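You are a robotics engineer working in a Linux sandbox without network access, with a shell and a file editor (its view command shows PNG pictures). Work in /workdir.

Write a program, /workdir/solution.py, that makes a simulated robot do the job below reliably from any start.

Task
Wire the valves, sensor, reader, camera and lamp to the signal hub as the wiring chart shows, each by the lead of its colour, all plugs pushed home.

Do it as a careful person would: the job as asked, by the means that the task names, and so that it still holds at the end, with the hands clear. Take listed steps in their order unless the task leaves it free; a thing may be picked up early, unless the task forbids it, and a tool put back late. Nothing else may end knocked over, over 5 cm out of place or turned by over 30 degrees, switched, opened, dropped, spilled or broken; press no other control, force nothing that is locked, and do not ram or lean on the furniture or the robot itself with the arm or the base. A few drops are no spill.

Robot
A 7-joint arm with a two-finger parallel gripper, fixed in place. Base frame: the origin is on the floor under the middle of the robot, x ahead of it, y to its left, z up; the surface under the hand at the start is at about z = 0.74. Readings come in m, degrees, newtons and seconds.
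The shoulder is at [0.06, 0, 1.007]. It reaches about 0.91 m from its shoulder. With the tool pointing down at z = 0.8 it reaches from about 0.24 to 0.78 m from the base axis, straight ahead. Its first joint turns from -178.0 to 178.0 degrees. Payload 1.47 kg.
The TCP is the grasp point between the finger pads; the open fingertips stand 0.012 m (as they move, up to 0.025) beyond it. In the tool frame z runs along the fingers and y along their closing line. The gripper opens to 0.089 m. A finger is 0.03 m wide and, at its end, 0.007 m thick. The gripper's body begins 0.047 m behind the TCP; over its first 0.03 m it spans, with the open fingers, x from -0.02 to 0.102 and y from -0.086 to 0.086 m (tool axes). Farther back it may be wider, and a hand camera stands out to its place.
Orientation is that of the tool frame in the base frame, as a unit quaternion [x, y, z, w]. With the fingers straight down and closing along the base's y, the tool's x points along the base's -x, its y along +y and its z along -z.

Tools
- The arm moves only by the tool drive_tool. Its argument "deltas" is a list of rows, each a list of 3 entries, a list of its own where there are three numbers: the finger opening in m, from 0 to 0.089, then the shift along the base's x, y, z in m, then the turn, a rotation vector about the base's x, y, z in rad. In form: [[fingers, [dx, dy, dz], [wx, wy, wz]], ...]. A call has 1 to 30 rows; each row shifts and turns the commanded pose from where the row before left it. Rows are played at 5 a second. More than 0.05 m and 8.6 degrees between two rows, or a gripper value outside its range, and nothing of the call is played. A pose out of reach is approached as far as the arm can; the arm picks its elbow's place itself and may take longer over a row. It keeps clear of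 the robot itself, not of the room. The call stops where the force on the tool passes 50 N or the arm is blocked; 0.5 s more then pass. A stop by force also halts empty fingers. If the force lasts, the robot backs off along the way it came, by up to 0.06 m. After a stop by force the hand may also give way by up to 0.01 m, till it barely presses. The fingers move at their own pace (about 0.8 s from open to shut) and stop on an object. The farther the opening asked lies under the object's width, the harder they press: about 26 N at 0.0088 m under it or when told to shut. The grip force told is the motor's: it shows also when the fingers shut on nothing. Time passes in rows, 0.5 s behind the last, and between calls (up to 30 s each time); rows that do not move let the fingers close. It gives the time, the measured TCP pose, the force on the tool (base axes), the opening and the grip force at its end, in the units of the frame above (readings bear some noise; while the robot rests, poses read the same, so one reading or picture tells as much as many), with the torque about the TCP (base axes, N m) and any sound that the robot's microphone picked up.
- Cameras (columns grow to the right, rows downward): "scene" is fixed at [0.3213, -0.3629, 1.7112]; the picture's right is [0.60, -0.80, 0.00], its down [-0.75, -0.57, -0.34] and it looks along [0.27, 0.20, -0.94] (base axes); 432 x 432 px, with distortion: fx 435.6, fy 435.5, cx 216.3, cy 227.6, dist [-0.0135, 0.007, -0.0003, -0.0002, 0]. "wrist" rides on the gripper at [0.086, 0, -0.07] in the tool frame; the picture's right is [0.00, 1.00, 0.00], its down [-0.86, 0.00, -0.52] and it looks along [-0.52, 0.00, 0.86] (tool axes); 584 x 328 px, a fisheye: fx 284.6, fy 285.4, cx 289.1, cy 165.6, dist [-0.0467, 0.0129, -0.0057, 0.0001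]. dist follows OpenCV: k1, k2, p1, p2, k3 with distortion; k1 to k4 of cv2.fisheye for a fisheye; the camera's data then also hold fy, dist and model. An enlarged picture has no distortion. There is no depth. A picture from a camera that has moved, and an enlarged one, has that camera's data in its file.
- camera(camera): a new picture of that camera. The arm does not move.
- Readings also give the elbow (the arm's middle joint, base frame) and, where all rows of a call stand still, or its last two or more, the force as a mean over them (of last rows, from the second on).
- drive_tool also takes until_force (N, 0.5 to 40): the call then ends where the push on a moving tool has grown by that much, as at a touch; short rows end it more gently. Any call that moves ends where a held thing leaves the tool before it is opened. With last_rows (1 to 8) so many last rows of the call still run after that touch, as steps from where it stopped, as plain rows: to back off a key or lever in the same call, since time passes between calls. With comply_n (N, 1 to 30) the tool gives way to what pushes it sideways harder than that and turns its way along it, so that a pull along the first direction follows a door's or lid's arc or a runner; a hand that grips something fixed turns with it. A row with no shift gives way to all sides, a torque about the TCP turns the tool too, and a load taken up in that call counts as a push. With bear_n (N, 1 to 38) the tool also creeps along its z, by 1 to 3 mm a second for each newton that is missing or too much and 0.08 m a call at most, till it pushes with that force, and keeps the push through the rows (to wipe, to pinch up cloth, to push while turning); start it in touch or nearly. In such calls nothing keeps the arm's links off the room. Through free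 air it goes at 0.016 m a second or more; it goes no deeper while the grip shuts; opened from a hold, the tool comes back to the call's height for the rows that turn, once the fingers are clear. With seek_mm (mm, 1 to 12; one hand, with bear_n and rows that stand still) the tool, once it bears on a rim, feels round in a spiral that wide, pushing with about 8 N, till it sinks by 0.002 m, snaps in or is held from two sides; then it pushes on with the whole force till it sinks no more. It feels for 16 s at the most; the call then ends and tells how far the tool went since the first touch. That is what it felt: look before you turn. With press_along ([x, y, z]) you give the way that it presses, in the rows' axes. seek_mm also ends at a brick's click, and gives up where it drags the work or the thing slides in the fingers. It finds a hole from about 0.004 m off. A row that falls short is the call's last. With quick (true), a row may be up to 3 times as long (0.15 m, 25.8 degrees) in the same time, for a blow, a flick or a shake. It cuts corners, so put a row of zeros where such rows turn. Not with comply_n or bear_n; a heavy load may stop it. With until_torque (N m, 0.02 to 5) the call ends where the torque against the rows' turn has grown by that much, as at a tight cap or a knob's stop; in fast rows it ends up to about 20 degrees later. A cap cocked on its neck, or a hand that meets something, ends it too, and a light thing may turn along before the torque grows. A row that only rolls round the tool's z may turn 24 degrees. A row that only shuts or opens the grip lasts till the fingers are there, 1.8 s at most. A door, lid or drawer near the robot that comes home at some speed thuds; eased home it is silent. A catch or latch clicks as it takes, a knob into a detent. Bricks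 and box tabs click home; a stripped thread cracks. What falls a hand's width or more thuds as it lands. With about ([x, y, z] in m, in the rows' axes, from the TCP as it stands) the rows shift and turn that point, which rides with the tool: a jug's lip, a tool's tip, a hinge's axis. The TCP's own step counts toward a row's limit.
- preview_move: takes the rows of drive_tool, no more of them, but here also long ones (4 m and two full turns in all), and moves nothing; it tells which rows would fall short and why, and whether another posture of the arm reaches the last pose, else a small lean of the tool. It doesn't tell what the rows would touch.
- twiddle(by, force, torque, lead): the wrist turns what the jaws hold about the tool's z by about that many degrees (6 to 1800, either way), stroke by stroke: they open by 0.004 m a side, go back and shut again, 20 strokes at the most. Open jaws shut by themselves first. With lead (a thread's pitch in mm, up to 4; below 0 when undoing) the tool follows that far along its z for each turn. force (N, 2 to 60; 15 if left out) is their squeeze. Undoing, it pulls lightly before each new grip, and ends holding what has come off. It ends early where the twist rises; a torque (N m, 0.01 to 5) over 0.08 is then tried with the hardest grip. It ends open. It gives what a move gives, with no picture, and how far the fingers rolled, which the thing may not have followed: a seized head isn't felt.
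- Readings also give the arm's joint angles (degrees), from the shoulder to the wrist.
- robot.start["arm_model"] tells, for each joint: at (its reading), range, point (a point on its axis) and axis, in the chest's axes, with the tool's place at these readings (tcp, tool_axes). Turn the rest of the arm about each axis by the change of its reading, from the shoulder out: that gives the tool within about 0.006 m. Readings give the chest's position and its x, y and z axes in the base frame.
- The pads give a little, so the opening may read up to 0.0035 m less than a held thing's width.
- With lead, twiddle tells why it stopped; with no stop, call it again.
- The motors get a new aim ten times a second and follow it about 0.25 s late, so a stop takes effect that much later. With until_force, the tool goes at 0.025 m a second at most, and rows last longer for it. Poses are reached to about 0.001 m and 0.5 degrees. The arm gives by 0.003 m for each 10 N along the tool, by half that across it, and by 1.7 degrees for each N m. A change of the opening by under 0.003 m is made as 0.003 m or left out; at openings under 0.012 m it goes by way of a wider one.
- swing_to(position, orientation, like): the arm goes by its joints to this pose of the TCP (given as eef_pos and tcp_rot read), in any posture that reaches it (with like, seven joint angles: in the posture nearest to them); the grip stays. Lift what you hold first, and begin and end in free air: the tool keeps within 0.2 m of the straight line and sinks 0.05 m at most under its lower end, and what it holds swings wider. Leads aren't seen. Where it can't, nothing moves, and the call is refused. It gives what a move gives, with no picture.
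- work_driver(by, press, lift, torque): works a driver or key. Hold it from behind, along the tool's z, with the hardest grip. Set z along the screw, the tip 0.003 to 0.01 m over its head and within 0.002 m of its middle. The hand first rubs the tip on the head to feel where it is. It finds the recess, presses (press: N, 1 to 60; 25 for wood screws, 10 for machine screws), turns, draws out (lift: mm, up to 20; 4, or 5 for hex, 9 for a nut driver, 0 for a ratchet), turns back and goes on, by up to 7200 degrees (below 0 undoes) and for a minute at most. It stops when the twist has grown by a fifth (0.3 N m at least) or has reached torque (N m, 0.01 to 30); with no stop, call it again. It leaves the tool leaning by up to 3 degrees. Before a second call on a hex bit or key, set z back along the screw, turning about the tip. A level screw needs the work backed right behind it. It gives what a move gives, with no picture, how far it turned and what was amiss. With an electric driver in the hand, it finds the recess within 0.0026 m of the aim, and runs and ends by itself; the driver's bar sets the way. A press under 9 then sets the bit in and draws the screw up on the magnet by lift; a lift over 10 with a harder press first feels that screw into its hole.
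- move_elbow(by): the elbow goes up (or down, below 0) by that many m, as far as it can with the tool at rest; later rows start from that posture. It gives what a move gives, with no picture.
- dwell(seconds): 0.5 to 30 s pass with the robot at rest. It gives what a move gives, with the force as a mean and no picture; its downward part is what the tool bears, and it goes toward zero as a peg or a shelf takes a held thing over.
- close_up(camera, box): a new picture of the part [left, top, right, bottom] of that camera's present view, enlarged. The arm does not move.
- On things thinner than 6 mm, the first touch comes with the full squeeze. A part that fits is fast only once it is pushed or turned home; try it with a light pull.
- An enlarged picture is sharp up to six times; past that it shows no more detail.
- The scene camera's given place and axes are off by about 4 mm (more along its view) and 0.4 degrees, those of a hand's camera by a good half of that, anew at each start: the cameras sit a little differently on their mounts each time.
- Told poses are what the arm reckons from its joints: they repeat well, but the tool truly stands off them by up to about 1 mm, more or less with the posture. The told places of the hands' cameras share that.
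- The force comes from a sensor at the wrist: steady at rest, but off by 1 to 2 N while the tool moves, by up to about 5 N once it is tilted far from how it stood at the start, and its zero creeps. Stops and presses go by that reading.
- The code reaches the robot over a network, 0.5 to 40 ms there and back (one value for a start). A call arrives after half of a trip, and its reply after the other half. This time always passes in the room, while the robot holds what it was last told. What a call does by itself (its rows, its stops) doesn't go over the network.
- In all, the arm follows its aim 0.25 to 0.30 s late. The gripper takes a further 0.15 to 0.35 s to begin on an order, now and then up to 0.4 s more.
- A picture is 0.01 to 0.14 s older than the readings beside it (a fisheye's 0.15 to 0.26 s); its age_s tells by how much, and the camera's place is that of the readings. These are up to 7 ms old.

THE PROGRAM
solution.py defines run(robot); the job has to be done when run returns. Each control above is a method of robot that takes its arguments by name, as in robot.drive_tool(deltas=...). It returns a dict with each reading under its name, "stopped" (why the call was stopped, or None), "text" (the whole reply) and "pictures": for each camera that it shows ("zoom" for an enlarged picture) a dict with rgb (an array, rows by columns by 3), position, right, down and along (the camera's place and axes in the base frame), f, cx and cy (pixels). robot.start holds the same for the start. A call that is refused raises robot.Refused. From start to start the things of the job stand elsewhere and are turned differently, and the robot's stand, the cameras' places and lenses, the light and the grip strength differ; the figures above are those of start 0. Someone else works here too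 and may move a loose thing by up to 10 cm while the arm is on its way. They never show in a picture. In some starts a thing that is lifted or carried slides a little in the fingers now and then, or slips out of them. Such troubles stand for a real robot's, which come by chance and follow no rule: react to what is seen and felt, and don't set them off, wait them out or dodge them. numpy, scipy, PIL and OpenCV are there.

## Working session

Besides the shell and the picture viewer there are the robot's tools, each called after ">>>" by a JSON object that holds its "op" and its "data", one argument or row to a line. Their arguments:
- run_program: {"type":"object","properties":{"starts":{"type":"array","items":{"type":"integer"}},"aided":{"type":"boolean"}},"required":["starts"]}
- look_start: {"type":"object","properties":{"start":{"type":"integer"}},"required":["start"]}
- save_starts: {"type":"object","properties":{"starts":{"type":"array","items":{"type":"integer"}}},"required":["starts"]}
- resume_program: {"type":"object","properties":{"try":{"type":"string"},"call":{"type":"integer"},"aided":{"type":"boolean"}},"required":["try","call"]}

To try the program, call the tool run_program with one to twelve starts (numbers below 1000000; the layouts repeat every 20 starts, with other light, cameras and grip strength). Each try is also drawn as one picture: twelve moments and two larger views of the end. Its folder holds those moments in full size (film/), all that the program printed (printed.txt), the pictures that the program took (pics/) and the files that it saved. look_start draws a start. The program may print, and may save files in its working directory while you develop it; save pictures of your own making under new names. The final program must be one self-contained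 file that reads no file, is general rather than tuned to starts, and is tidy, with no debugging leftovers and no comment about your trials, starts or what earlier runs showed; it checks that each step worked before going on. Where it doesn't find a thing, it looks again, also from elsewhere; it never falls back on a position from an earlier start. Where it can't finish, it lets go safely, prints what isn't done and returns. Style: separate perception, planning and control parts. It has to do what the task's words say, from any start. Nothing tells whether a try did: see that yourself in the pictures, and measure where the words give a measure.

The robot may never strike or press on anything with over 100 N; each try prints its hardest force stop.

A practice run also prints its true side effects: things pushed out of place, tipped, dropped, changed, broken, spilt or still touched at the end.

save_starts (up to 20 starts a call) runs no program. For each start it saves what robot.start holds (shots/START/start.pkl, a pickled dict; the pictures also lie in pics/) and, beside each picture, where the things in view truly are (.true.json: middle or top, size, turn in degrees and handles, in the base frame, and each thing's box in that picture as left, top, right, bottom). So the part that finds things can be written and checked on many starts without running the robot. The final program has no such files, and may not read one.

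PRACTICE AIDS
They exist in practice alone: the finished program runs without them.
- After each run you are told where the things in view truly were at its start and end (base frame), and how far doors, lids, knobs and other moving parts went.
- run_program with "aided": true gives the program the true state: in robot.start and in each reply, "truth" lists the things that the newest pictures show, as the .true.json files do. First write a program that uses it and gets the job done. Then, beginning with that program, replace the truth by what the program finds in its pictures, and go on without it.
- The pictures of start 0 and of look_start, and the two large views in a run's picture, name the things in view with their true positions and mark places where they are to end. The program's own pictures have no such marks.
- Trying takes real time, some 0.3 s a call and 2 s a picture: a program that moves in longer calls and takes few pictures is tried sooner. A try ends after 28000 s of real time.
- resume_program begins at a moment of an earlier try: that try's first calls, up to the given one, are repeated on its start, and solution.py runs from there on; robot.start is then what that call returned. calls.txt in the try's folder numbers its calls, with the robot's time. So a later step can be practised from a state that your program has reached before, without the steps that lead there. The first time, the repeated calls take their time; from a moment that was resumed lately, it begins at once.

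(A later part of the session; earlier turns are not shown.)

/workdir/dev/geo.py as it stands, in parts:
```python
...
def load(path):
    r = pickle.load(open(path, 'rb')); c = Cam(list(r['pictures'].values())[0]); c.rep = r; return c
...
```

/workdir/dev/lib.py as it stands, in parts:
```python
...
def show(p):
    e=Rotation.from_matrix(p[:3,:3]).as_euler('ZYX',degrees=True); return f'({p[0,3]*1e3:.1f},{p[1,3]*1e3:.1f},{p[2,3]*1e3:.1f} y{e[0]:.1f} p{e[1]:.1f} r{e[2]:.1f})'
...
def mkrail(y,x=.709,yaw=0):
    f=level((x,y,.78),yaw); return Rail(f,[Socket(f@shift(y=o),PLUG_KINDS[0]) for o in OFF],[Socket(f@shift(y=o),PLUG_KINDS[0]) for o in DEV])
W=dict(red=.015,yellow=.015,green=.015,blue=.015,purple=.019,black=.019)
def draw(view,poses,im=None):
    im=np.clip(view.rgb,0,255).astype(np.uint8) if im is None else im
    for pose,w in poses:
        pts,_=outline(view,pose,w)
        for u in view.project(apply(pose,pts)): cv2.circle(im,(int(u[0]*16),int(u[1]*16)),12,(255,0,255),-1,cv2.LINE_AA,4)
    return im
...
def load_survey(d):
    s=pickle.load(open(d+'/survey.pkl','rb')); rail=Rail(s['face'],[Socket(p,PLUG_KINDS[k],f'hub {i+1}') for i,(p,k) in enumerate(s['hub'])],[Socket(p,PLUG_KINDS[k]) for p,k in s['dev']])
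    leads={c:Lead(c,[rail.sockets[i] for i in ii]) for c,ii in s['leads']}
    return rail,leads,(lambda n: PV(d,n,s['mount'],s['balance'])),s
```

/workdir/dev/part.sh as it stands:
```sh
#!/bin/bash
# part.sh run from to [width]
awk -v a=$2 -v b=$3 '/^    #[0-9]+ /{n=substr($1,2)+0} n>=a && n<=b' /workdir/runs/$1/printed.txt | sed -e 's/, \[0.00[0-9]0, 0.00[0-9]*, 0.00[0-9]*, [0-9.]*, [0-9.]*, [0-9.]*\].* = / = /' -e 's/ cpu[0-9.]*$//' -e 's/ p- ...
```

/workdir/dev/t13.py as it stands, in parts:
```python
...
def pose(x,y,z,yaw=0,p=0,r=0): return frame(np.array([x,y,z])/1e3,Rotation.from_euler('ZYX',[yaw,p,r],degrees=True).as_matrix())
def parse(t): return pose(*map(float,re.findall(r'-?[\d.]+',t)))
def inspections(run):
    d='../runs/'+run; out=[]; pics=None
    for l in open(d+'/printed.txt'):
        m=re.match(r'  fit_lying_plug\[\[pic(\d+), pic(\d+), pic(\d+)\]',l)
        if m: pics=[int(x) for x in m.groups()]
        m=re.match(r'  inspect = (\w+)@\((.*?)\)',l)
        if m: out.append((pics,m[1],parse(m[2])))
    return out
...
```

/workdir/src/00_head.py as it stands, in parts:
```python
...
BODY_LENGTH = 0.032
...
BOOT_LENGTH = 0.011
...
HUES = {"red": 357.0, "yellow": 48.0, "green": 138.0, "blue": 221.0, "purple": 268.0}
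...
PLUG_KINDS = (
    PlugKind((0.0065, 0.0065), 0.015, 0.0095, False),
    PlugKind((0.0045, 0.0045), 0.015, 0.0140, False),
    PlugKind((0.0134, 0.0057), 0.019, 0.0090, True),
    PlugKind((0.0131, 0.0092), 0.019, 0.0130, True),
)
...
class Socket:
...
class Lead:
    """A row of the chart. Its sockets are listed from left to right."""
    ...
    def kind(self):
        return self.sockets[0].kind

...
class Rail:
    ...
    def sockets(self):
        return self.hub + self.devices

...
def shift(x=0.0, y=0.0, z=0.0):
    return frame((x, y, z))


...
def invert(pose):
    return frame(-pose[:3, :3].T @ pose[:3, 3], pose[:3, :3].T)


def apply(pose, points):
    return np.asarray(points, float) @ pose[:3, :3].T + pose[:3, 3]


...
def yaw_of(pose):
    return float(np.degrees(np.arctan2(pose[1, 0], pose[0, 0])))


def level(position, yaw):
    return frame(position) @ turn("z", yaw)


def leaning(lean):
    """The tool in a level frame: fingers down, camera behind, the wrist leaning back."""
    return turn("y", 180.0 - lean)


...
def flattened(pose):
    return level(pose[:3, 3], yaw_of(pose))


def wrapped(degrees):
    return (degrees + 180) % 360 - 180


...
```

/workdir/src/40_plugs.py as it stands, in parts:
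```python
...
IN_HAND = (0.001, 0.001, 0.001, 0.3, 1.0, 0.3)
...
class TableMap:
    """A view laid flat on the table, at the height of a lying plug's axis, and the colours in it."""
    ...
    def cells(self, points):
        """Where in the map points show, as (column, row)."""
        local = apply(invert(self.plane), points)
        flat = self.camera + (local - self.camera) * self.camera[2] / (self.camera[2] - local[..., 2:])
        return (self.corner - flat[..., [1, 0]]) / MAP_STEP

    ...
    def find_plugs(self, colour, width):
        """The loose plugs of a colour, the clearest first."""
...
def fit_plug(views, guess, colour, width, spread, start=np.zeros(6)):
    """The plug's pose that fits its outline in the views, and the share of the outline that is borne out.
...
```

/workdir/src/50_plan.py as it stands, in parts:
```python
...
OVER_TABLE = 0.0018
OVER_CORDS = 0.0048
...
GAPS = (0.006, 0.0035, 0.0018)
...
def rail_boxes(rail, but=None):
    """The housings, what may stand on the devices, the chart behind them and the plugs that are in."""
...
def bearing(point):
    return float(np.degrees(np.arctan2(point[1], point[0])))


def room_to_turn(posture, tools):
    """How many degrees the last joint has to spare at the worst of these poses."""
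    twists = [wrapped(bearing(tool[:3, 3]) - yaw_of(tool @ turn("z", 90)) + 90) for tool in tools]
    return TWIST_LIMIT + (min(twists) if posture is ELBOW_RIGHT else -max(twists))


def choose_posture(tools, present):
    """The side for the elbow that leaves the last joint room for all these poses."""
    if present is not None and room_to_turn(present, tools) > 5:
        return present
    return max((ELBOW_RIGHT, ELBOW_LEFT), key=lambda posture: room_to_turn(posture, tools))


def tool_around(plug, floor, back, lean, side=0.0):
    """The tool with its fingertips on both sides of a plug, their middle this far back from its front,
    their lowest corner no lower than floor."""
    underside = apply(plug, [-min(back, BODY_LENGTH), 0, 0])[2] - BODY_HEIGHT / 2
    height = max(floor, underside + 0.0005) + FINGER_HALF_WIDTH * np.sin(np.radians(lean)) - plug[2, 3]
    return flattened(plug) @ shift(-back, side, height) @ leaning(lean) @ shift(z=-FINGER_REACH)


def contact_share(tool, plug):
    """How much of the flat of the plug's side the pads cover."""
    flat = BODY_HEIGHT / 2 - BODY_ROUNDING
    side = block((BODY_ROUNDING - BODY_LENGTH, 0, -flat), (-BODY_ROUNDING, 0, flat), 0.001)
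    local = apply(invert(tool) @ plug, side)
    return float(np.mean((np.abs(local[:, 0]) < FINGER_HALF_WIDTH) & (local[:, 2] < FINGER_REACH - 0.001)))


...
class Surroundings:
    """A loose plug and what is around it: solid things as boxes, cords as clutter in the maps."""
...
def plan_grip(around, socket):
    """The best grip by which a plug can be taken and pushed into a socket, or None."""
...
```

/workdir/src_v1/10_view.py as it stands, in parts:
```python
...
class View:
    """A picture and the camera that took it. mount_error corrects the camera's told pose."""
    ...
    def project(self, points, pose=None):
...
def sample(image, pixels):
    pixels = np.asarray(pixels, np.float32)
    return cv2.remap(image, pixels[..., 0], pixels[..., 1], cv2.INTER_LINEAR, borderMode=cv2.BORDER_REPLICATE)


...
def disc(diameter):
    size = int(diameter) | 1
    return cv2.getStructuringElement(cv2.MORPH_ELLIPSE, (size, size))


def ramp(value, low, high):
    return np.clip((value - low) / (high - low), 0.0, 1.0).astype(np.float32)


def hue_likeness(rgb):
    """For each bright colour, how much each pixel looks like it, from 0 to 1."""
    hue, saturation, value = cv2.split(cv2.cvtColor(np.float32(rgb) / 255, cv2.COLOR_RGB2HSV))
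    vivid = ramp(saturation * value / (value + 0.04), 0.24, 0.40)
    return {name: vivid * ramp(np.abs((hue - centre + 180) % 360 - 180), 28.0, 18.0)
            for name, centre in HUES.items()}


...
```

```bash
cd /workdir/dev; cat > layouts.py <<'E'
from lib import *
KIND=dict(red=0,blue=0,green=0,yellow=1,black=2,purple=3)
out={}
for k in range(20):
    st=pickle.load(open(f'../shots/{k}/start.pkl','rb')); v=View(st['pictures']['wrist']); sc=View(st['pictures']['scene'])
    ys=np.arange(.4,-.5,-.001); xs=np.arange(.745,.712,-.001); Y,X=np.meshgrid(ys,xs)
    rgb=sample(sc.rgb,sc.project(np.stack([X,Y,0*X+.818],-1))); hl=hue_likeness(rgb)
    hsv=cv2.cvtColor(rgb/255,cv2.COLOR_RGB2HSV); b=(hl['blue']*(hsv[...,1]>.45)).mean(0); b=np.convolve(b,np.ones(55),'same'); hub=ys[b>.97*b.max()].mean()+.17
    tr={}
    for c in ('scene','wrist'):
        for t in json.load(open(f'../shots/{k}/pics/000_{c}.true.json'))['things']: tr[(t['name'],tuple(t['centre']))]=t
    plugs={c:[] for c in KIND}
    for t in tr.values():
        c,w=t['name'].split()[:2]
        if w=='plug': plugs[c].append(level(t['centre'],t['yaw']+90)@shift(.0165))
    rail=mkrail(hub); m=TableMap(v,rail)
    for c in KIND:
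        if len(plugs[c])<2: plugs[c]=[p for s,p in m.find_plugs(c,W[c])][:2]
    print(k,f'{hub:.3f}',{c:[(round((p[0,3]-.709)*1e3),round((p[1,3]-hub)*1e3),round(yaw_of(p))) for p in sorted(ps,key=lambda p:-p[1,3])] for c,ps in plugs.items()})
    out[k]=(hub,plugs)
pickle.dump(out,open('layouts.pkl','wb'))
E
python layouts.py | sed -e "s/'//g" -e 's/, /,/g'
```

```text
0 -0.093 {red: [(-97,136,-17),(-91,114,-11)],blue: [(-40,263,8),(-33,211,8)],green: [(-48,-268,15),(-35,-318,15)],yellow: [(-47,77,-3),(-50,25,-3)],black: [(-83,-13,8),(-77,-64,8)],purple: [(-97,-148,-6),(-103,-202,-12)]}
1 -0.096 {red: [(-110,196,11),(-100,145,11)],blue: [(-47,299,16),(-32,249,16)],green: [(-124,-220,17),(-110,-270,17)],yellow: [(-38,97,-4),(-42,46,-4)],black: [(-53,-27,-9),(-61,-78,-9)],purple: []}
2 0.062 {red: [(-129,160,-9),(-137,108,-9)],blue: [(-51,257,29),(-25,212,29)],green: [(-46,-258,2),(-44,-310,2)],yellow: [(-41,101,6),(-36,49,6)],black: [(-93,-20,-5),(-98,-72,-5)],purple: [(-101,-198,-6),(-88,-199,-6)]}
3 -0.047 {red: [(-131,164,-7),(-137,112,-7)],blue: [(-37,273,3),(-34,221,3)],green: [(-44,-266,-18),(-60,-315,-18)],yellow: [(-41,92,12),(-31,41,12)],black: [(-91,2,31),(-64,-52,30)],purple: []}
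4 -0.127 {red: [(-59,157,16),(-50,113,14)],blue: [(-109,266,11),(-99,215,11)],green: [(-69,-243,8),(-62,-295,8)],yellow: [(-56,57,-3),(-53,9,-2)],black: [(-78,-27,18),(-62,-76,18)],purple: []}
5 -0.042 {red: [(-57,161,-19),(-74,112,-19)],blue: [(-39,308,8),(-32,257,8)],green: [(-113,-249,19),(-96,-299,19)],yellow: [(-40,70,-4),(-44,18,-4)],black: [(-45,-30,13),(-33,-81,13)],purple: [(-114,-122,-12),(-121,-173,-12)]}
6 -0.040 {red: [(-88,160,-29),(-99,104,-22)],blue: [(-119,282,1),(-109,222,4)],green: [(-64,-272,5),(-60,-323,5)],yellow: [(-78,73,5),(-74,21,5)],black: [(-46,-44,4),(-42,-96,4)],purple: []}
7 -0.126 {red: [(-95,139,-17),(-114,91,-20)],blue: [(-97,269,13),(-67,222,12)],green: [(-37,-275,-22),(-56,-322,-27)],yellow: [(-37,41,8),(-29,-11,8)],black: [(-54,-51,3),(-52,-103,3)],purple: [(-46,-207,-6),(-91,-219,-144)]}
8 -0.051 {red: [(-99,146,-24),(-110,131,-11)],blue: [(-94,290,18),(-74,243,21)],green: [(-48,-225,2),(-47,-278,-4)],yellow: [(-92,94,14),(-80,44,14)],black: [(-58,-22,1),(-57,-74,1)],purple: []}
9 -0.104 {red: [(-96,151,-21),(-113,122,-19)],blue: [(-115,288,13),(-84,236,14)],green: [(-73,-254,21),(-55,-302,21)],yellow: [(-88,78,-7),(-95,26,-7)],black: [(-78,-12,15),(-65,-63,13)],purple: []}
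10 -0.083 {red: [(-56,176,-5),(-61,124,-5)],blue: [(-80,293,-24),(-101,245,-24)],green: [(-80,-270,-14),(-93,-321,-14)],yellow: [(-62,84,1),(-62,32,1)],black: [(-90,-23,-10),(-98,-75,-10)],purple: []}
11 0.006 {red: [(-37,169,5),(-32,118,4)],blue: [(-121,301,36),(-100,261,38)],green: [(-80,-241,1),(-79,-293,1)],yellow: [(-77,79,3),(-74,27,3)],black: [(-95,-16,5),(-91,-68,5)],purple: []}
12 -0.082 {red: [(-92,163,7),(-85,111,7)],blue: [(-35,274,-6),(-40,222,-6)],green: [(-135,-177,3),(-120,-228,2)],yellow: [(-34,74,4),(-31,22,4)],black: [(-52,-21,3),(-49,-73,3)],purple: []}
13 -0.002 {red: [(-122,186,0),(-121,133,0)],blue: [(-60,260,32),(-34,215,32)],green: [(-71,-265,-14),(-83,-315,-14)],yellow: [(-39,94,-15),(-53,43,-15)],black: [(-87,-12,-14),(-100,-62,-14)],purple: [(-90,-136,-6),(-95,-187,-6)]}
14 -0.046 {red: [(-122,172,3),(-119,120,3)],blue: [(-100,324,23),(-80,276,23)],green: [(-108,-240,-13),(-119,-287,-21)],yellow: [(-42,114,2),(-41,62,2)],black: [(-77,-34,3),(-74,-86,3)],purple: []}
15 -0.133 {red: [(-59,179,29),(-35,133,33)],blue: [(-95,308,3),(-92,256,3)],green: [(-95,-254,-11),(-105,-305,-11)],yellow: [(-40,74,-3),(-54,19,-3)],black: [(-74,-30,-20),(-91,-78,-20)],purple: []}
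16 -0.145 {red: [(-57,168,-25),(-79,121,-25)],blue: [(-140,265,-20),(-157,216,-20)],green: [(-156,-235,35),(-126,-278,35)],yellow: [(-31,73,-1),(-32,21,-1)],black: [(-63,-18,16),(-49,-68,16)],purple: []}
17 -0.066 {red: [(-58,179,-1),(-59,127,-1)],blue: [(-54,305,15),(-40,255,15)],green: [(-40,-292,-2),(-42,-344,-2)],yellow: [(-66,75,-8),(-73,24,-8)],black: [(-62,-40,-10),(-70,-92,-10)],purple: []}
18 -0.145 {red: [(-85,194,4),(-81,142,4)],blue: [(-44,287,-2),(-46,235,-2)],green: [(-106,-235,24),(-85,-283,24)],yellow: [(-62,103,-3),(-65,52,-3)],black: [(-78,-23,-12),(-89,-73,-12)],purple: [(-64,-139,0),(-64,-195,-6)]}
19 0.011 {red: [(-37,181,-16),(-51,131,-16)],blue: [(-154,275,7),(-148,223,7)],green: [(-94,-242,2),(-92,-294,2)],yellow: [(-60,81,15),(-47,30,11)],black: [(-59,-34,-12),(-72,-84,-11)],purple: [(-66,-126,6),(-60,-178,6)]}
```

```bash
cd /workdir/dev; python - <<'E'
import re
s=open('layouts.py').read()
s=s.replace("""    for c in KIND:
        if len(plugs[c])<2: plugs[c]=[p for s,p in m.find_plugs(c,W[c])][:2]
""","""    cs=np.array([t for (n,_),t in tr.items() if n=='purple lead'][0]['corners']); o=np.argsort(-cs[:,0]); a,b=cs[o[0]],cs[o[1]]; back=cs[o[2:]].mean(0); mid=(a+b)/2; yaw=bearing(mid-back)
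    plugs['purple']=[level((mid[0],mid[1],.7475),yaw)@shift(.039,s) for s in (.026,-.026)]
""").replace("    tr={}\n","    hub={0:-.094,1:-.096,2:.056,4:-.146,5:-.046}.get(k,hub-.004)\n    tr={}\n")
open('layouts.py','w').write(s)
E
python layouts.py | sed -e "s/'//g" -e 's/, /,/g' | sed 's/.*purple/purple/'
```

```text
purple: [(-104,-145,-7),(-110,-196,-7)]}
purple: [(-41,-121,-8),(-49,-172,-8)]}
purple: [(-81,-142,-6),(-86,-194,-6)]}
purple: [(-44,-124,-22),(-64,-172,-22)]}
purple: [(-89,-110,18),(-72,-159,18)]}
purple: [(-115,-114,-8),(-123,-166,-8)]}
purple: [(-46,-146,1),(-46,-198,1)]}
purple: [(-39,-157,-4),(-42,-209,-4)]}
purple: [(-45,-112,4),(-41,-163,4)]}
purple: [(-91,-136,-13),(-103,-186,-13)]}
purple: [(-39,-125,-12),(-49,-176,-12)]}
purple: [(-48,-128,11),(-38,-179,11)]}
purple: [(-47,-132,10),(-38,-184,10)]}
purple: [(-89,-132,-7),(-95,-184,-7)]}
purple: [(-31,-126,1),(-30,-178,1)]}
purple: [(-101,-147,-3),(-103,-199,-3)]}
purple: [(-100,-139,-5),(-105,-191,-5)]}
purple: [(-50,-149,-19),(-67,-198,-19)]}
purple: [(-64,-138,-1),(-65,-190,-1)]}
purple: [(-69,-120,6),(-63,-172,6)]}
```

```bash
cd /workdir/dev; cat > order.py <<'E'
from lib import *
from scipy.special import ndtr
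CORD_LEG = 0.17
PLUG_LENGTH = BODY_LENGTH + BOOT_LENGTH
TWIST_LIMIT=27.0

@dataclass(eq=False)
class Step:
    lead: Lead
    plug: np.ndarray
    socket: Socket

def cord_bend(seated, other):
    first, second = (apply(pose, (-PLUG_LENGTH, 0.0, 0.0))[:2] for pose in (seated, other))
    base = second - first
    span = np.linalg.norm(base) + 1e-6
    away = np.array([-base[1], base[0]]) / span
    away *= -np.sign(away @ seated[:2, 0])
    return (first + second) / 2 + away * np.sqrt(max(CORD_LEG ** 2 - span ** 2 / 4, 0.0))

def hanging_cord(seated, other, limit):
    bend = apply(invert(seated), (*cord_bend(seated, other), 0.0)) + [PLUG_LENGTH, 0, 0]
    drift = np.radians(np.clip(bearing(-bend), -limit, limit))
    t = np.linspace(0, 1, 30)[:, None]
    curve = 2 * t * (1 - t) * [-0.05, 0, 0] - t ** 2 * CORD_LEG * np.array([np.cos(drift), np.sin(drift), 0])
    points = np.vstack([np.outer(np.linspace(0, -PLUG_LENGTH, 8), [1, 0, 0]), curve - [PLUG_LENGTH, 0, 0]])
    return apply(seated, points), 0.002 + 0.08 * np.append(np.zeros(8), np.linalg.norm(curve, axis=1))

def swung(plug, seated):
    middle = apply(plug, (-BODY_LENGTH / 2, 0.0, 0.0))
    swing = wrapped(bearing(middle[:2] - cord_bend(seated, plug)) - yaw_of(plug))
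    return level(middle, yaw_of(plug) + 0.75 * swing) @ shift(BODY_LENGTH / 2)

def cover(cord, plug, width):
    points, spread = cord
    x, y, _ = apply(invert(flattened(plug)), points).T
    beside = np.abs(y) - width / 2 - 0.012
    return float(np.max(ndtr(-np.maximum(np.abs(x + 0.025) - 0.021, beside) / spread)
                        + 0.1 * ndtr(-np.maximum(np.abs(x + 0.07) - 0.03, beside + 0.01) / spread)))

def plan_steps(steps):
    mate = {step: next((other for other in steps if other.lead is step.lead and other is not step), None) for step in steps}
    @functools.cache
    def cords(step, first):
        a, b = step.lead.sockets
        if first: return [hanging_cord(step.socket.pose, mate[step].plug, 18)]
        return [hanging_cord(a.pose, b.pose, 90), hanging_cord(b.pose, a.pose, 90)]
    @functools.cache
    def lying(step, second):
        return swung(step.plug, mate[step].socket.pose) if second and mate[step] else step.plug
    @functools.cache
    def harm(step, first, other, second):
        c=max(cover(cord, lying(other, second), other.lead.kind.width) for cord in cords(step, first))
        s=max(cover(cord, other.socket.pose@shift(-.03), other.lead.kind.width) for cord in cords(step, first))
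        return c,s*(other.lead is not step.lead)
    @functools.cache
    def awkward(step, second):
        tools=[p@leaning(17) for p in (lying(step,second),step.socket.pose)]
        return float(ramp(room_to_turn(choose_posture(tools,None),tools),12,-8))
    @functools.cache
    def best(left):
        if not left: return 0.0, ()
        options = []
        for step in left:
            rest = left - {step}; first=mate[step] in rest
            hs={other:harm(step, first, other, mate[other] not in rest) for other in rest}
            cost, order = best(rest); aw=awkward(step,not first)
            options.append((sum(c+.15*s for c,s in hs.values()) + aw + 0.98 * cost, ((step,hs,aw), *order)))
        return min(options, key=lambda o:o[0])
    return best(frozenset(steps))

KIND=dict(red=0,blue=0,green=0,yellow=1,black=2,purple=3)
SOCK=dict(red=(.297,.06),blue=(.253,.10),yellow=(.178,.02),black=(-.02,-.17),purple=(-.10,-.238),green=(-.06,-.306))
if __name__=='__main__':
  L=pickle.load(open('layouts.pkl','rb'))
  for k,(hub,plugs) in L.items():
    steps=[]
    for c,ps in plugs.items():
        so=[Socket(level((.709,hub+o,.78),0),PLUG_KINDS[KIND[c]],'H' if abs(o)<.11 else 'D') for o in SOCK[c]]; l=Lead(c,so)
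        steps+=[Step(l,p,s) for p,s in zip(sorted(ps,key=lambda p:-p[1,3]),so)]
    t=time.time(); cost,order=plan_steps(steps); nm=lambda s:dict(red='r',blue='b',yellow='y',black='k',purple='p',green='g')[s.lead.colour]+s.socket.name
    print(k,f'{cost:.2f}',' '.join(nm(s)+''.join(f'[{nm(o)} {c:.1f}]' for o,(c,_) in hs.items() if c>.15)+(f'<aw{aw:.1f}>' if aw>.3 else '') for s,hs,aw in order))
  print(time.time()-t)
E
python order.py
```

```text
0 0.23 bD rD pD pH kD kH gH gD yD rH bH yH
1 2.06 gD yH rH yD bH pD[gH 1.0] kD gH pH kH bD[rD 0.3] rD<aw0.4>
2 1.51 rD bD gD kH gH[pD 0.3][pH 0.6] pD pH kD yH rH[yD 0.2] yD<aw0.4> bH
3 2.37 gD pD[gH 0.8] kD gH pH kH yH bD[bH 0.7] rD rH[yD 0.8] yD bH
4 1.90 pD[gH 0.8] kD gH pH kH gD yH bD[bH 0.4] rD yD bH[rH 0.2] rH
5 2.08 gD bD[bH 1.0] rD yD rH bH yH pD[gH 0.9] kD pH kH gH
6 1.77 kD[pH 0.4] pH pD kH gD gH bD[bH 0.2] bH[rH 0.9] rD yD rH yH
7 1.66 gD pD bD[bH 0.3] rD yD rH[bH 0.2] bH yH pH[kD 1.0] kD kH gH
8 2.98 pD[gH 0.9] kD gH pH kH gD bD[bH 1.0] rD yD[rH 0.3] rH[bH 0.8] bH yH
9 2.48 gD pD[gH 0.9] pH kD gH kH rD[bD 0.9] yD bH[rH 0.4] rH yH bD
10 1.88 gD pD[gH 0.3] pH kD gH kH bD[bH 1.0] rD[bH 0.2] yD bH[rH 0.5] rH yH
11 2.39 gD gH[kD 0.4] pD pH kD kH yH yD[rD 1.0]<aw0.3> rH bH rD bD<aw0.6>
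12 2.12 gD pD bD[bH 1.0] rD yD rH bH yH gH[kD 1.0] pH kD kH
13 1.59 rD bD pH[kD 0.4] pD<aw0.5> kD gD gH kH yH rH[yD 0.4] yD bH
14 2.35 gD yH rH pD[gH 1.0] kD gH pH kH yD[rD 0.4] bH rD<aw0.6> bD<aw0.4>
15 2.31 gD pD[gH 1.0] pH[gH 0.2] kD gH kH yH rD[bD 0.2][bH 0.6] yD bH rH bD
16 1.41 gD bD rD pD[gH 0.6] pH kD gH kH yD[rH 0.4] rH[bH 0.2] bH yH
17 1.95 pD pH[kD 0.6] kD kH gH gD bD[bH 1.0] rD yD rH[bH 0.2] bH yH
18 1.25 gD gH[kD 0.4][pH 0.2] pD pH kD kH yH rH yD[rD 0.2] bH bD rD
19 1.87 gD bD rD yD[rH 0.4] bH rH yH pD[gH 1.0] kD pH[gH 0.4] gH kH
0.36713337898254395
```

```bash
cd /workdir/dev; cat > t15.py <<'E'
from t13 import *
ims=[]
for run,n in (('011_start1',640),('011_start5',262),('011_start5',360),('011_start0',432),('011_start2',695),('011_start2',39)):
    rail,leads,V,s=load_survey('../runs/'+run)
    pics,c,p=min(inspections(run),key=lambda e:abs(e[0][2]-n))
    maps=[TableMap(V(k),rail) for k in pics]
    ar=Surroundings(p,leads[c],rail,rail_boxes(rail),maps)
    print(run,pics,c,show(p))
    for back in (.0195,.03):
      print('  back',back,[np.round(ar.cords(back,15,W[c]/2+g+.007,W[c]/2+g+.007),2) for g in GAPS],[round(contact_share(tool_around(p,rail.table+h,back,15),p),2) for h in (OVER_TABLE,OVER_CORDS)])
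    g=plan_grip(ar,leads[c].sockets[0]); print('  grip',g and round(g.cost,2))
    row=[]
    for m in maps:
        cx,cy=m.cells(apply(p,(-.025,0,0))).astype(int); sl=np.s_[cy-45:cy+45,cx-45:cx+45]
        L=np.stack([np.max([m.likeness[k] for k in HUES if k!=c],0),m.likeness[c] if c!='black' else 0*m.seen,m.likeness['black']],-1)*255
        row+=[cv2.resize(x[sl],(225,225),interpolation=cv2.INTER_NEAREST) for x in (255*(m.rgb/255)**.75,L)]
    ims.append(np.hstack(row))
cv2.imwrite('a.png',np.clip(np.vstack(ims),0,255)[...,::-1].astype(np.uint8))
E
python t15.py
```

```text
011_start1 [637, 639, 641] green (599.3,-367.3,747.3 y16.5 p0.0 r0.0)
  back 0.0195 [array([1.  , 0.01]), array([1.  , 0.01]), array([1.  , 0.01])] [0.46, 0.2]
  back 0.03 [array([1.  , 0.01]), array([1.  , 0.01]), array([1.  , 0.01])] [0.19, 0.05]
  grip 0.44
011_start5 [260, 262, 264] purple (588.5,-212.9,747.4 y-7.8 p0.0 r0.0)
  back 0.0195 [array([1.  , 0.06]), array([1.  , 0.06]), array([1.  , 0.06])] [0.46, 0.2]
  back 0.03 [array([1. , 0.1]), array([1. , 0.1]), array([1. , 0.1])] [0.19, 0.04]
  grip 0.51
011_start5 [348, 350, 352] black (664.6,-74.0,747.4 y13.5 p0.0 r0.0)
  back 0.0195 [array([0.02, 1.  ]), array([0.02, 1.  ]), array([0.02, 1.  ])] [0.46, 0.2]
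  back 0.03 [array([0.02, 1.  ]), array([0.02, 1.  ]), array([0.02, 1.  ])] [0.19, 0.04]
  grip 1.66
011_start0 [426, 428, 430] black (631.3,-156.0,747.2 y4.4 p0.0 r0.0)
  back 0.0195 [array([0.  , 0.73], dtype=float32), array([0.  , 0.73], dtype=float32), array([0.  , 0.73], dtype=float32)] [0.46, 0.2]
  back 0.03 [array([0.  , 0.77], dtype=float32), array([0.  , 0.74], dtype=float32), array([0.  , 0.74], dtype=float32)] [0.19, 0.04]
  grip 0.8
011_start2 [688, 690, 692] green (666.2,-247.7,748.4 y1.9 p0.0 r0.0)
  back 0.0195 [array([1., 0.]), array([1., 0.]), array([1., 0.])] [0.47, 0.21]
  back 0.03 [array([1.  , 0.01]), array([1.  , 0.01]), array([1.  , 0.01])] [0.19, 0.05]
  grip 0.43
011_start2 [35, 37, 39] red (579.7,221.5,748.4 y-8.6 p0.0 r0.0)
  back 0.0195 [array([1.  , 0.01]), array([1.  , 0.01]), array([1.  , 0.01])] [0.47, 0.21]
  back 0.03 [array([1.  , 0.03]), array([1.  , 0.03]), array([1.  , 0.03])] [0.19, 0.05]
  grip 1.12
```

View /workdir/dev/a.png

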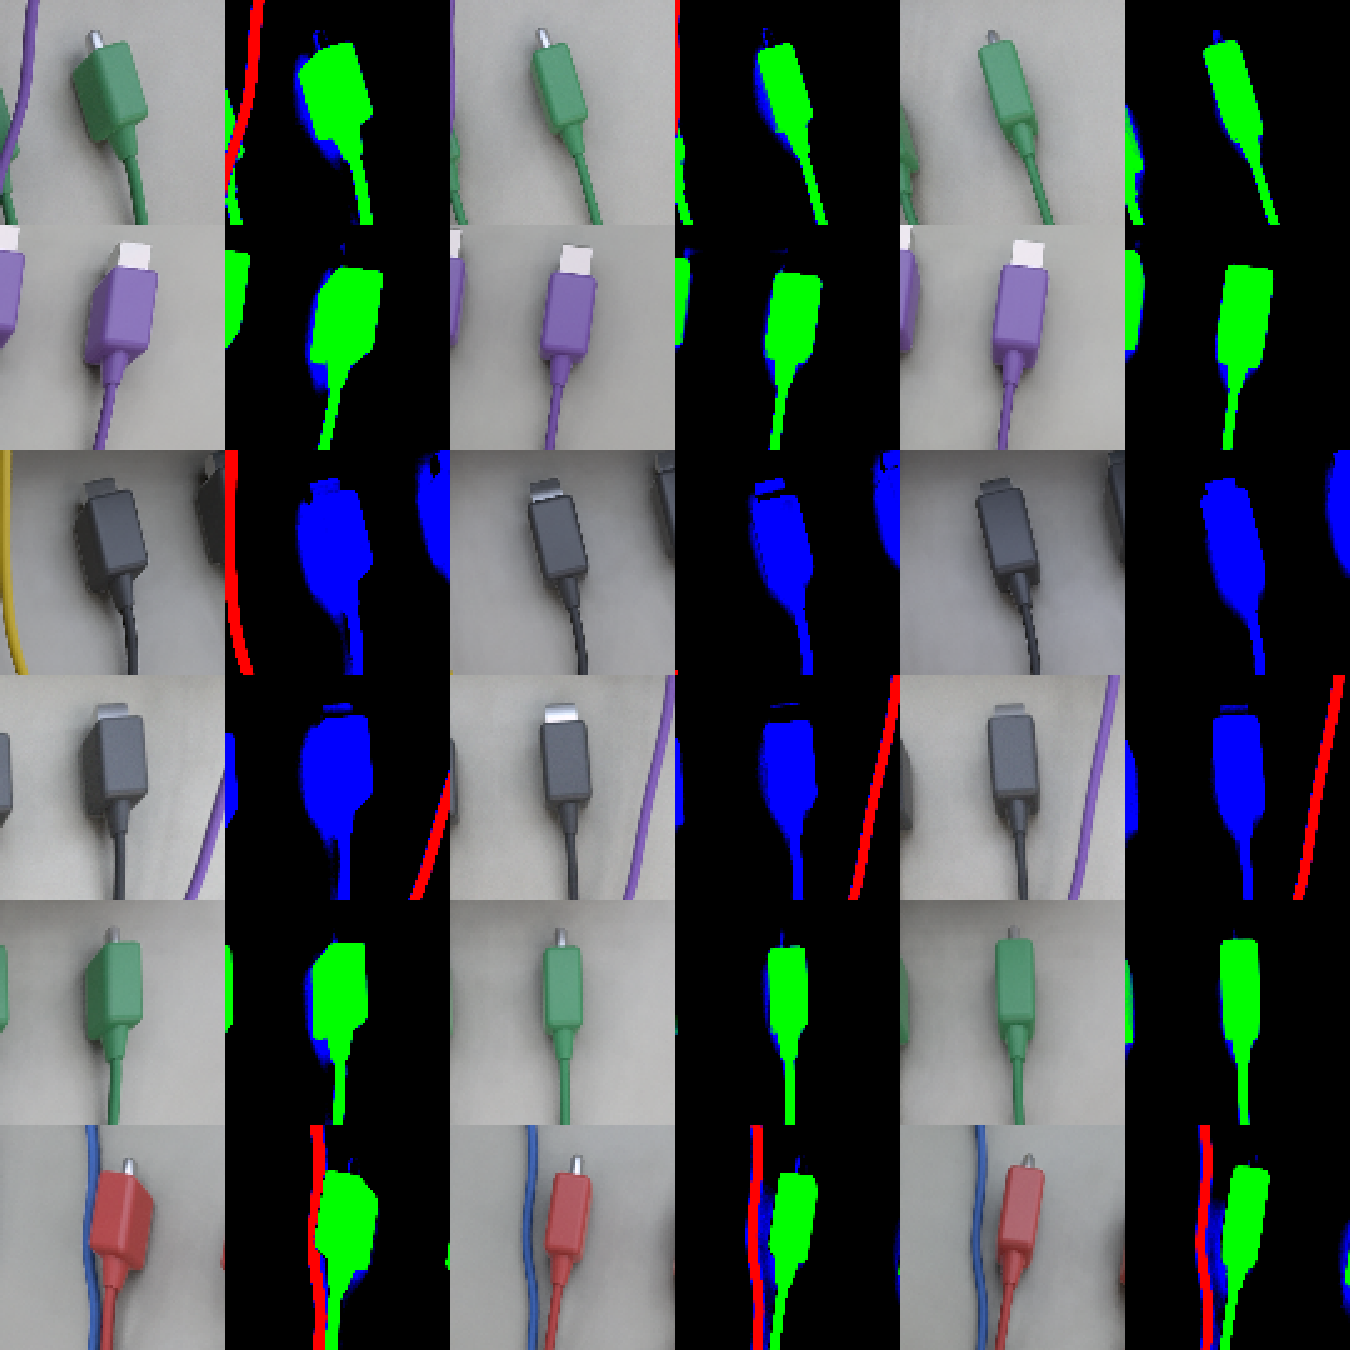

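```bash
cd /workdir/dev; cat > t16.py <<'E'
from t13 import *
ims=[]
for run,n in (('011_start5',360),('011_start2',39),('011_start2',645),('011_start1',1105),('011_start5',462),('011_start0',512)):
    rail,leads,V,s=load_survey('../runs/'+run)
    pics,c,p=min(inspections(run),key=lambda e:abs(e[0][2]-n))
    maps=[TableMap(V(k),rail) for k in pics]
    row=[]
    for m in maps:
        cx,cy=m.cells(apply(p,(-.035,0,0))).astype(int); sl=np.s_[cy-56:cy+56,cx-56:cx+56]
        grey=m.rgb.mean(-1); thin=ramp(grey/(cv2.morphologyEx(grey,cv2.MORPH_CLOSE,disc(9))+1),.72,.55)
        L=np.stack([thin*m.likeness['black'],np.max([m.likeness[k] for k in HUES],0)*.5,m.likeness['black']*.6],-1)*255
        row+=[cv2.resize(x[sl],(224,224),interpolation=cv2.INTER_NEAREST) for x in (255*(m.rgb/255)**.75,L)]
    ims.append(np.hstack(row))
cv2.imwrite('a.png',np.clip(np.vstack(ims),0,255)[...,::-1].astype(np.uint8))
E
python t16.py
```

```text
(no output)
```

View /workdir/dev/a.png

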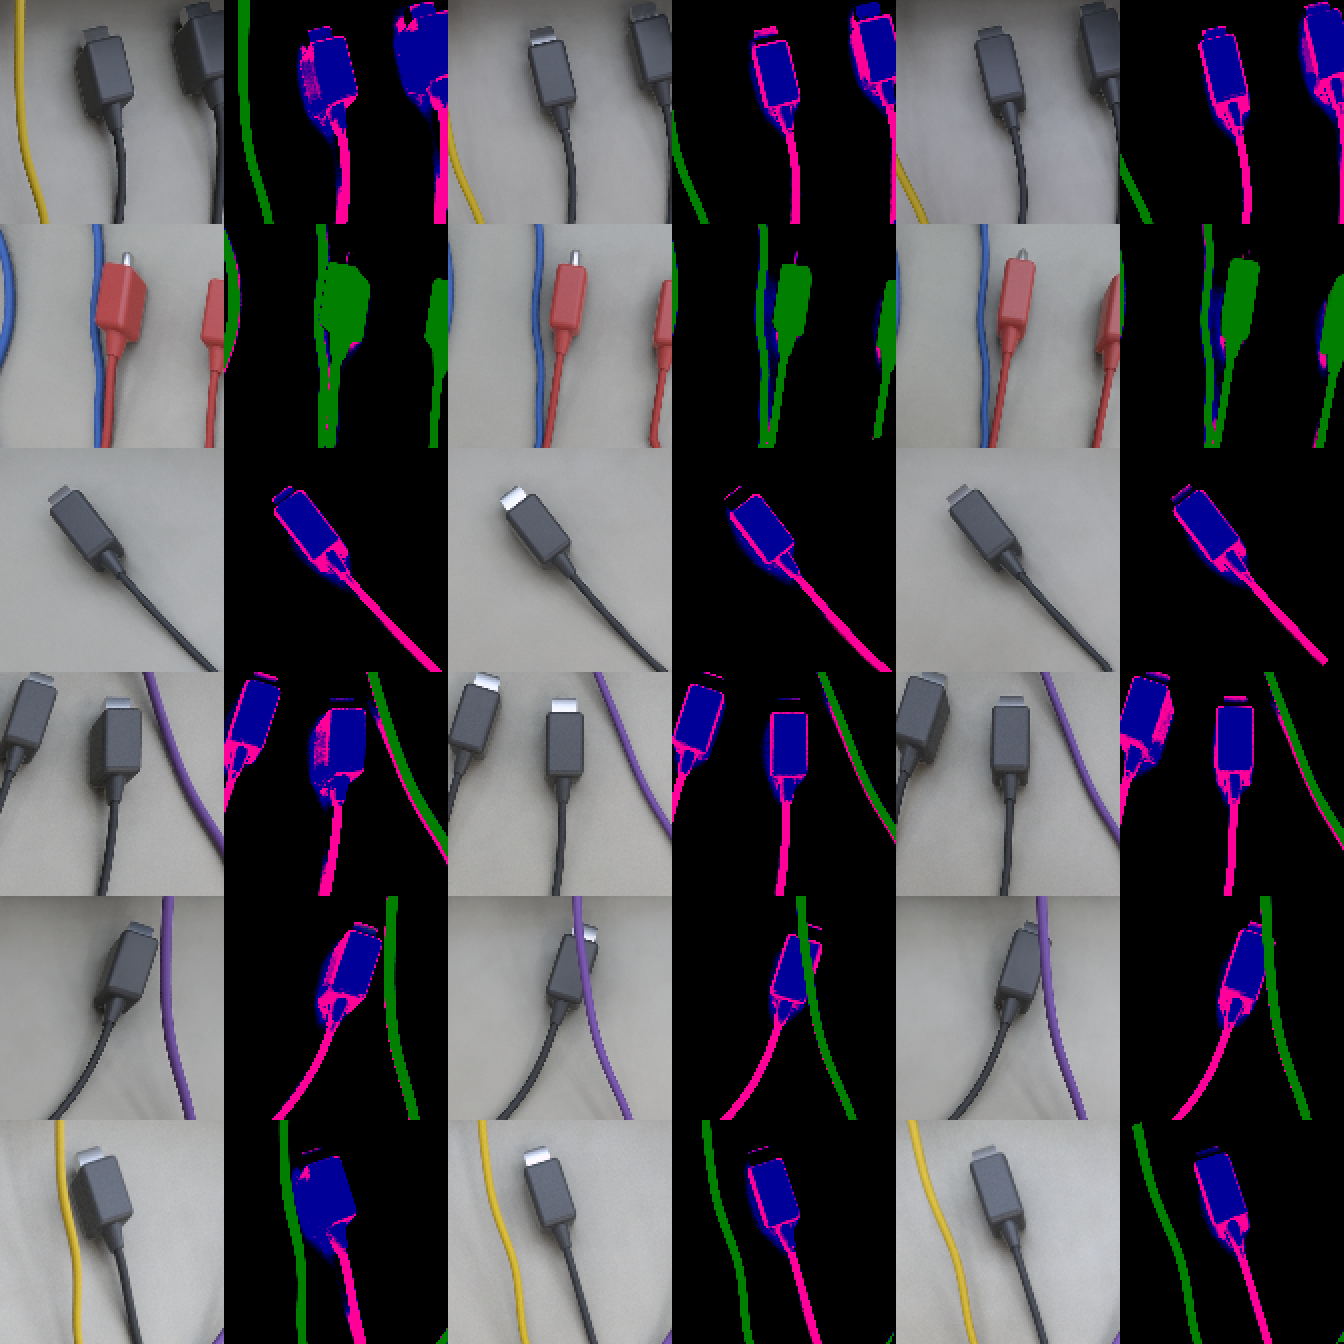

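```bash
cd /workdir; dev/part.sh 011_start1 116 150 170; cat dev/t11.py
```

```text
#116 close_up 0 {'box': [228, 77, 356, 205]} 1.7s TRUE (693,202,780 y0 t90) (693,-35,780 y0 t90)
  best_fit[pic116, (709.3,200.8,779.8 y0.0), red = [(709.7,200.8,779.8 y0.0 p0.2 r0.1), 0.9776]
  plug_at = (709.7,200.8,779.8 y0.0 p0.2 r0.1)
> advance [yellow] [422s]
> find [yellow] [422s]
#117 8 (644.8,-26.3,925.4 y-2.3 p0.2 r-0.1) F[ 0.13 -0.77 -0.21] o30.1 
#118 camera 0 1.6s TRUE (672,4,747 y-2 t90) (681,-48,747 y0 t90)
  find_plugs yellow [[0.9990, (687.5,2.8,747.3 y0.0)], [0.9893, (694.5,-50.2,747.3 y0.0)]]
  find = TableMap
  pairings[yellow, Rail] = [[(687.5,2.8,747.3 y0.0), the yellow lead's device], [(694.5,-50.2,747.3 y0.0), hub 3]]
> inspect [yellow, (687.5,2.8,747.3 y0.0), the yellow lead's device, TableMap] [426s]
#119 4 (641.5,-93.8,884.5 y-8.3 p-12.0 r0.2) F[ 0.34 -0.05 -0.14] o30.1 
#120 close_up 0 {'box': [334, 19, 490, 175]} 1.6s TRUE (672,4,747 y-2 t90) (681,-48,747 y0 t90)
#121 5 (670.2,3.1,916.0 y0.2 p-0.1 r-0.2) F[ 0.1   0.23 -0.09] o30.1 
#122 close_up 0 {'box': [218, 23, 364, 169]} 1.6s TRUE (672,4,747 y-2 t90) (681,-48,747 y0 t90)
#123 4 (662.4,2.3,837.8 y-0.2 p-11.8 r0.4) F[ 0.61  0.02 -0.23] o30.1 
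#124 close_up 0 {'box': [185, 12, 399, 226]} 1.6s TRUE (672,4,747 y-2 t90) (681,-48,747 y0 t90)
  fit_lying_plug[[pic122], (687.5,2.8,747.3 y0.0), yellow, 0.7398] = [(686.3,1.8,747.3 y-1.9), 0.8477]
  fit_lying_plug[[pic120, pic122, pic124], (686.3,1.8,747.3 y-1.9), yellow, 0.7398] = [(685.1,2.5,749.4 y-1.2 p0.9 r0.6), 0.7306]
  find_plugs yellow [[0.9990, (687.5,2.8,747.3 y0.0)], [0.9893, (694.5,-50.2,747.3 y0.0)]]
  fit_lying_plug[[pic122], (687.5,2.8,747.3 y0.0), yellow, 0.7398] = [(686.3,1.8,747.3 y-1.9), 0.8477]
  fit_lying_plug[[pic122], (694.5,-50.2,747.3 y0.0), yellow, 0.7398] = [(694.9,-50.4,747.3 y-0.7), 0.5948]
  inspect = yellow@(685.1,2.5,749.4 y-1.2 p0.9 r0.6)
  plan_grip[yellow@(685.1,2.5,749.4 y-1.2 p0.9 r0.6), the yellow lead's device] = Grip((648.8,3.3,770.4 y-1.2 p-15.0 r-0.0) o27.0 t15.0 c0.36)
> plug_in [yellow@(685.1,2.5,749.4 y-1.2 p0.9 r0.6), Grip((648.8,3.3,770.4 y-1.2 p-15.0 r-0.0) o27.0 t15.0 c0.36), the yellow lead's device] [440s]
> take [yellow, (685.1,2.5,749.4 y-1.2 p0.9 r0.6), Grip((648.8,3.3,770.4 y-1.2 p-15.0 r-0.0) o27.0 t15.0 c0.36)] [440s]
#125 3 (634.9,4.3,818.4 y-1.1 p-15.1 r-0.2) F[-0.4  0.  -0.4] o26.9 
#126 6 {'until_force': 4.0} (644.7,2.6,792.2 y-1.2 p-15.2 r-0.2) F[ 0.4 -0.6 -0.1] o26.9 
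#127 8 {'until_force': 3.0} (647.8,3.8,770.0 y-1.1 p-15.1 r-0.2) F[-0.2 -0.3  0. ] o26.9 
#128 3 (647.7,3.7,770.1 y-1.1 p-15.1 r-0.2) F[-0.15 -0.3   0.11] o15.4 
  take = (-30.8,0.0,29.7 y180.0 p-16.0 r180.0)
> carry [yellow, (-30.8,0.0,29.7 y180.0 p-16.0 r180.0), the yellow lead's device] [451s]
#129 9 {'until_force': 6.0} (637.3,82.3,827.5 y0.1 p-15.9 r0.2) F[-0.1 -0.4 -0.4] o15.4 
> insert [yellow, (-30.8,0.0,29.7 y180.0 p-16.0 r180.0), the yellow lead's device] [465s]
> aim [yellow, (-30.8,0.0,29.7 y180.0 p-16.0 r180.0), the yellow lead's device] [465s]
#130 2 {'until_force': 6.0} (636.7,81.8,791.1 y0.1 p-15.9 r0.2) F[ 0.1 -0.3 -0.3] o15.4 
#131 1 (636.6,81.8,791.1 y0.1 p-15.9 r0.2) F[ 0.16 -0.34 -0.25] o15.4 
#132 close_up 0 {'box': [220, 182, 366, 328]} 2.0s TRUE (661,82,769 y0 t91) (681,-47,747 y-13 t90)
  best_fit[pic132, (674.3,82.0,770.9 y0.1 p0.1 r0.2), yellow = [(674.5,82.7,771.3 y0.1 p0.3 r0.2), 0.1791]
  best_fit[pic132, (674.3,82.0,770.9 y0.1 p0.1 r0.2), yellow = [(674.4,82.9,777.0 y0.1 p3.0 r0.2), 0.3393]
  aim = [(-32.5,1.0,23.9 y-179.9 p-18.9 r179.9), (709.4,82.1,779.7 y0.0)]
> push_home [yellow, (-32.5,1.0,23.9 y-179.9 p-18.9 r179.9), (709.4,82.1,779.7 y0.0), 0.0000] [475s]
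#133 2 (644.3,80.2,792.2 y0.2 p-19.0 r-0.3) F[-0.2 -0.1  0. ] o15.4 
#134 2 (648.5,81.9,791.6 y0.2 p-18.9 r-0.3) F[ 0.2 -0.4 -0.2] o15.4 
#135 3 (653.5,81.5,791.9 y0.2 p-18.9 r-0.3) F[ 0.1 -0.5 -0.2] o15.4 
#136 12 {'bear_n': 22.0} (657.0,81.9,789.0 y0.2 p-18.1 r-0.5) F[-19.7   -2.01   3.94] o15.4 
#137 3 (656.7,81.0,789.4 y0.3 p-18.2 r-0.2) F[-9.18  0.02 -2.21] o15.4 
#138 3 (656.5,81.0,789.6 y0.2 p-18.6 r-0.3) F[-6.24  0.15 -2.03] o15.4 
#139 3 (656.3,80.9,790.8 y0.1 p-18.9 r-0.1) F[-2.8  -0.39 -1.01] o15.4 
  push_home = False
> withdraw [yellow, (-32.5,1.0,23.9 y-179.9 p-18.9 r179.9)] [495s]
#140 1 {'until_force': 20.0} (650.7,80.7,792.3 y0.1 p-19.2 r-0.1) F[-0.4 -0.3 -0.4] o15.4 
> aim [yellow, (-32.5,1.0,23.9 y-179.9 p-18.9 r179.9), the yellow lead's device] [497s]
#141 1 {'until_force': 6.0} (635.1,80.8,782.2 y0.1 p-18.6 r-0.1) F[-0.1 -0.5 -0.3] o15.4 
#142 1 (635.3,80.9,782.6 y0.0 p-18.6 r-0.1) F[-0.13 -0.35 -0.32] o15.4 
#143 close_up 0 {'box': [220, 178, 370, 328]} 1.8s TRUE (661,81,763 y0 t97) (680,-46,747 y-15 t90)
  best_fit[pic143, (673.7,81.8,770.3 y-0.1 p0.2 r-0.1), yellow = [(673.7,81.8,770.3 y-0.1 p0.3 r-0.2), 0.1770]
  best_fit[pic143, (673.7,81.8,770.3 y-0.1 p0.2 r-0.1), yellow = [(673.9,81.9,774.0 y-0.1 p3.7 r-0.2), 0.3741]
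  aim = [(-33.8,1.1,20.5 y-179.9 p-22.3 r179.9), (709.4,82.0,779.8 y0.0)]
> push_home [yellow, (-33.8,1.1,20.5 y-179.9 p-22.3 r179.9), (709.4,82.0,779.8 y0.0), 0.0030] [505s]
#144 2 (643.5,80.9,785.9 y-0.1 p-22.4 r0.0) F[-0.2 -0.3 -0.2] o15.4 
#145 2 (648.5,81.3,785.7 y-0.1 p-22.4 r0.0) F[-0.2 -0.3 -0.4] o15.4 
#146 2 (653.7,80.8,785.9 y-0.1 p-22.4 r0.0) F[-0.3 -0.6 -0.3] o15.4 
#147 2 {'bear_n': 22.0, 'seek_mm': 3} (655.6,79.4,782.0 y0.7 p-22.3 r-0.5) F[-8.12 -0.14  0.13] o14.7 the tool went since the first touch: [-0.0001, -0.0021, -0.003]
#148 3 (655.4,79.2,781.6 y0.2 p-22.1 r0.1) F[-3.54  0.41  0.02] o14.7 
  push_home = False
> withdraw [yellow, (-33.8,1.1,20.5 y-179.9 p-22.3 r179.9)] [554s]
#149 1 {'until_force': 20.0} (650.2,77.4,783.0 y-0.0 p-22.5 r0.1) F[-0.3 -0.3 -0.1] o14.7 
> aim [yellow, (-33.8,1.1,20.5 y-179.9 p-22.3 r179.9), the yellow lead's device] [556s]
#150 1 {'until_force': 6.0} (635.3,80.9,776.3 y-0.0 p-22.0 r0.1) F[-0.5  0.2 -0.2] o14.7 
from lib import *
import re
def pose(x,y,z,yaw=0,p=0,r=0): return frame(np.array([x,y,z])/1e3,Rotation.from_euler('ZYX',[yaw,p,r],degrees=True).as_matrix())
def parse(t): return pose(*map(float,re.findall(r'-?[\d.]+',t)))
ims=[]
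for run in ('010_start1','010_start2','010_start5'):
    d='../runs/'+run; rail,leads,V,s=load_survey(d)
    for l in open(d+'/printed.txt'):
        m=re.match(r'  fit_held_plug\[pic(\d+), \((.*?)\), (\w+), .*= \[\((.*?)\), ([\d.]+)\]',l)
        if not m: continue
        v=V(int(m[1])); g=parse(m[2]); c=m[3]
        f,q=fit_plug([v],g,c,W[c],(.002,.001,.002,1,5,1))
        pts,n=outline(v,f,W[c]); px=v.project(apply(f,pts)); e,st=find_edges(v,c,px,n,5); miss=((e-px)*n).sum(1)/v.scale(f)*1e3
        print(run,m[1],c,show(invert(g)@f),round(q,2),'strength pct',np.percentile(st,[10,25,50,75]).round(3),'miss',np.percentile(abs(miss),[50,75,90]).round(2))
        im=np.clip(v.rgb*1.6,0,255).astype(np.uint8)
        for u,w,k in zip(px,e,st):
            cv2.circle(im,(int(u[0]*16),int(u[1]*16)),16,(255,0,255),-1,cv2.LINE_AA,4); cv2.circle(im,(int(w[0]*16),int(w[1]*16)),16,(255,255,0) if k>.06 else (255,0,0),-1,cv2.LINE_AA,4)
        ims.append(im[:400,150:430,::-1])
cv2.imwrite('a.png',np.vstack([np.hstack(ims[:5]),np.hstack(ims[5:10])]))
```

```bash
cd /workdir/dev; cat > t17.py <<'E'
from t13 import *
def held_fits(run):
    out=[]; last=None
    for l in open(f'../runs/{run}/printed.txt'):
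        if l.startswith('> aim'): last='aim'
        m=re.match(r'  best_fit\[pic(\d+), \((.*?)\), (\w+), ',l)
        if m and last=='aim': out.append((int(m[1]),parse(m[2]),m[3])); last=None
    return out
if __name__=='__main__':
  ims=[]
  for run,n in (('011_start1',132),('011_start2',150),('011_start5',720),('011_start1',50),('011_start0',184),('011_start0',490)):
    rail,leads,V,s=load_survey('../runs/'+run)
    k,g,c=min(held_fits(run),key=lambda e:abs(e[0]-n)); v=V(k)
    im=np.clip(255*(v.rgb/255)**.75,0,255).astype(np.uint8); raw=im.copy()
    f,q=fit_plug([v],g,c,W[c],IN_HAND); print(run,k,c,q,im.shape)
    ims.append(np.vstack([raw[:400,170:400],draw(v,[(f,W[c])],im)[:400,170:400]]))
  cv2.imwrite('a.png',np.hstack(ims)[...,::-1])
E
python t17.py
```

```text
011_start1 132 yellow 0.16230101883411407 (584, 584, 3)
011_start2 148 yellow 0.21501624584197998 (584, 584, 3)
011_start5 720 yellow 0.3536098301410675 (584, 584, 3)
011_start1 53 red 0.4971632957458496 (584, 584, 3)
011_start0 188 yellow 0.43506455421447754 (584, 584, 3)
011_start0 490 black 0.8180211782455444 (584, 584, 3)
```

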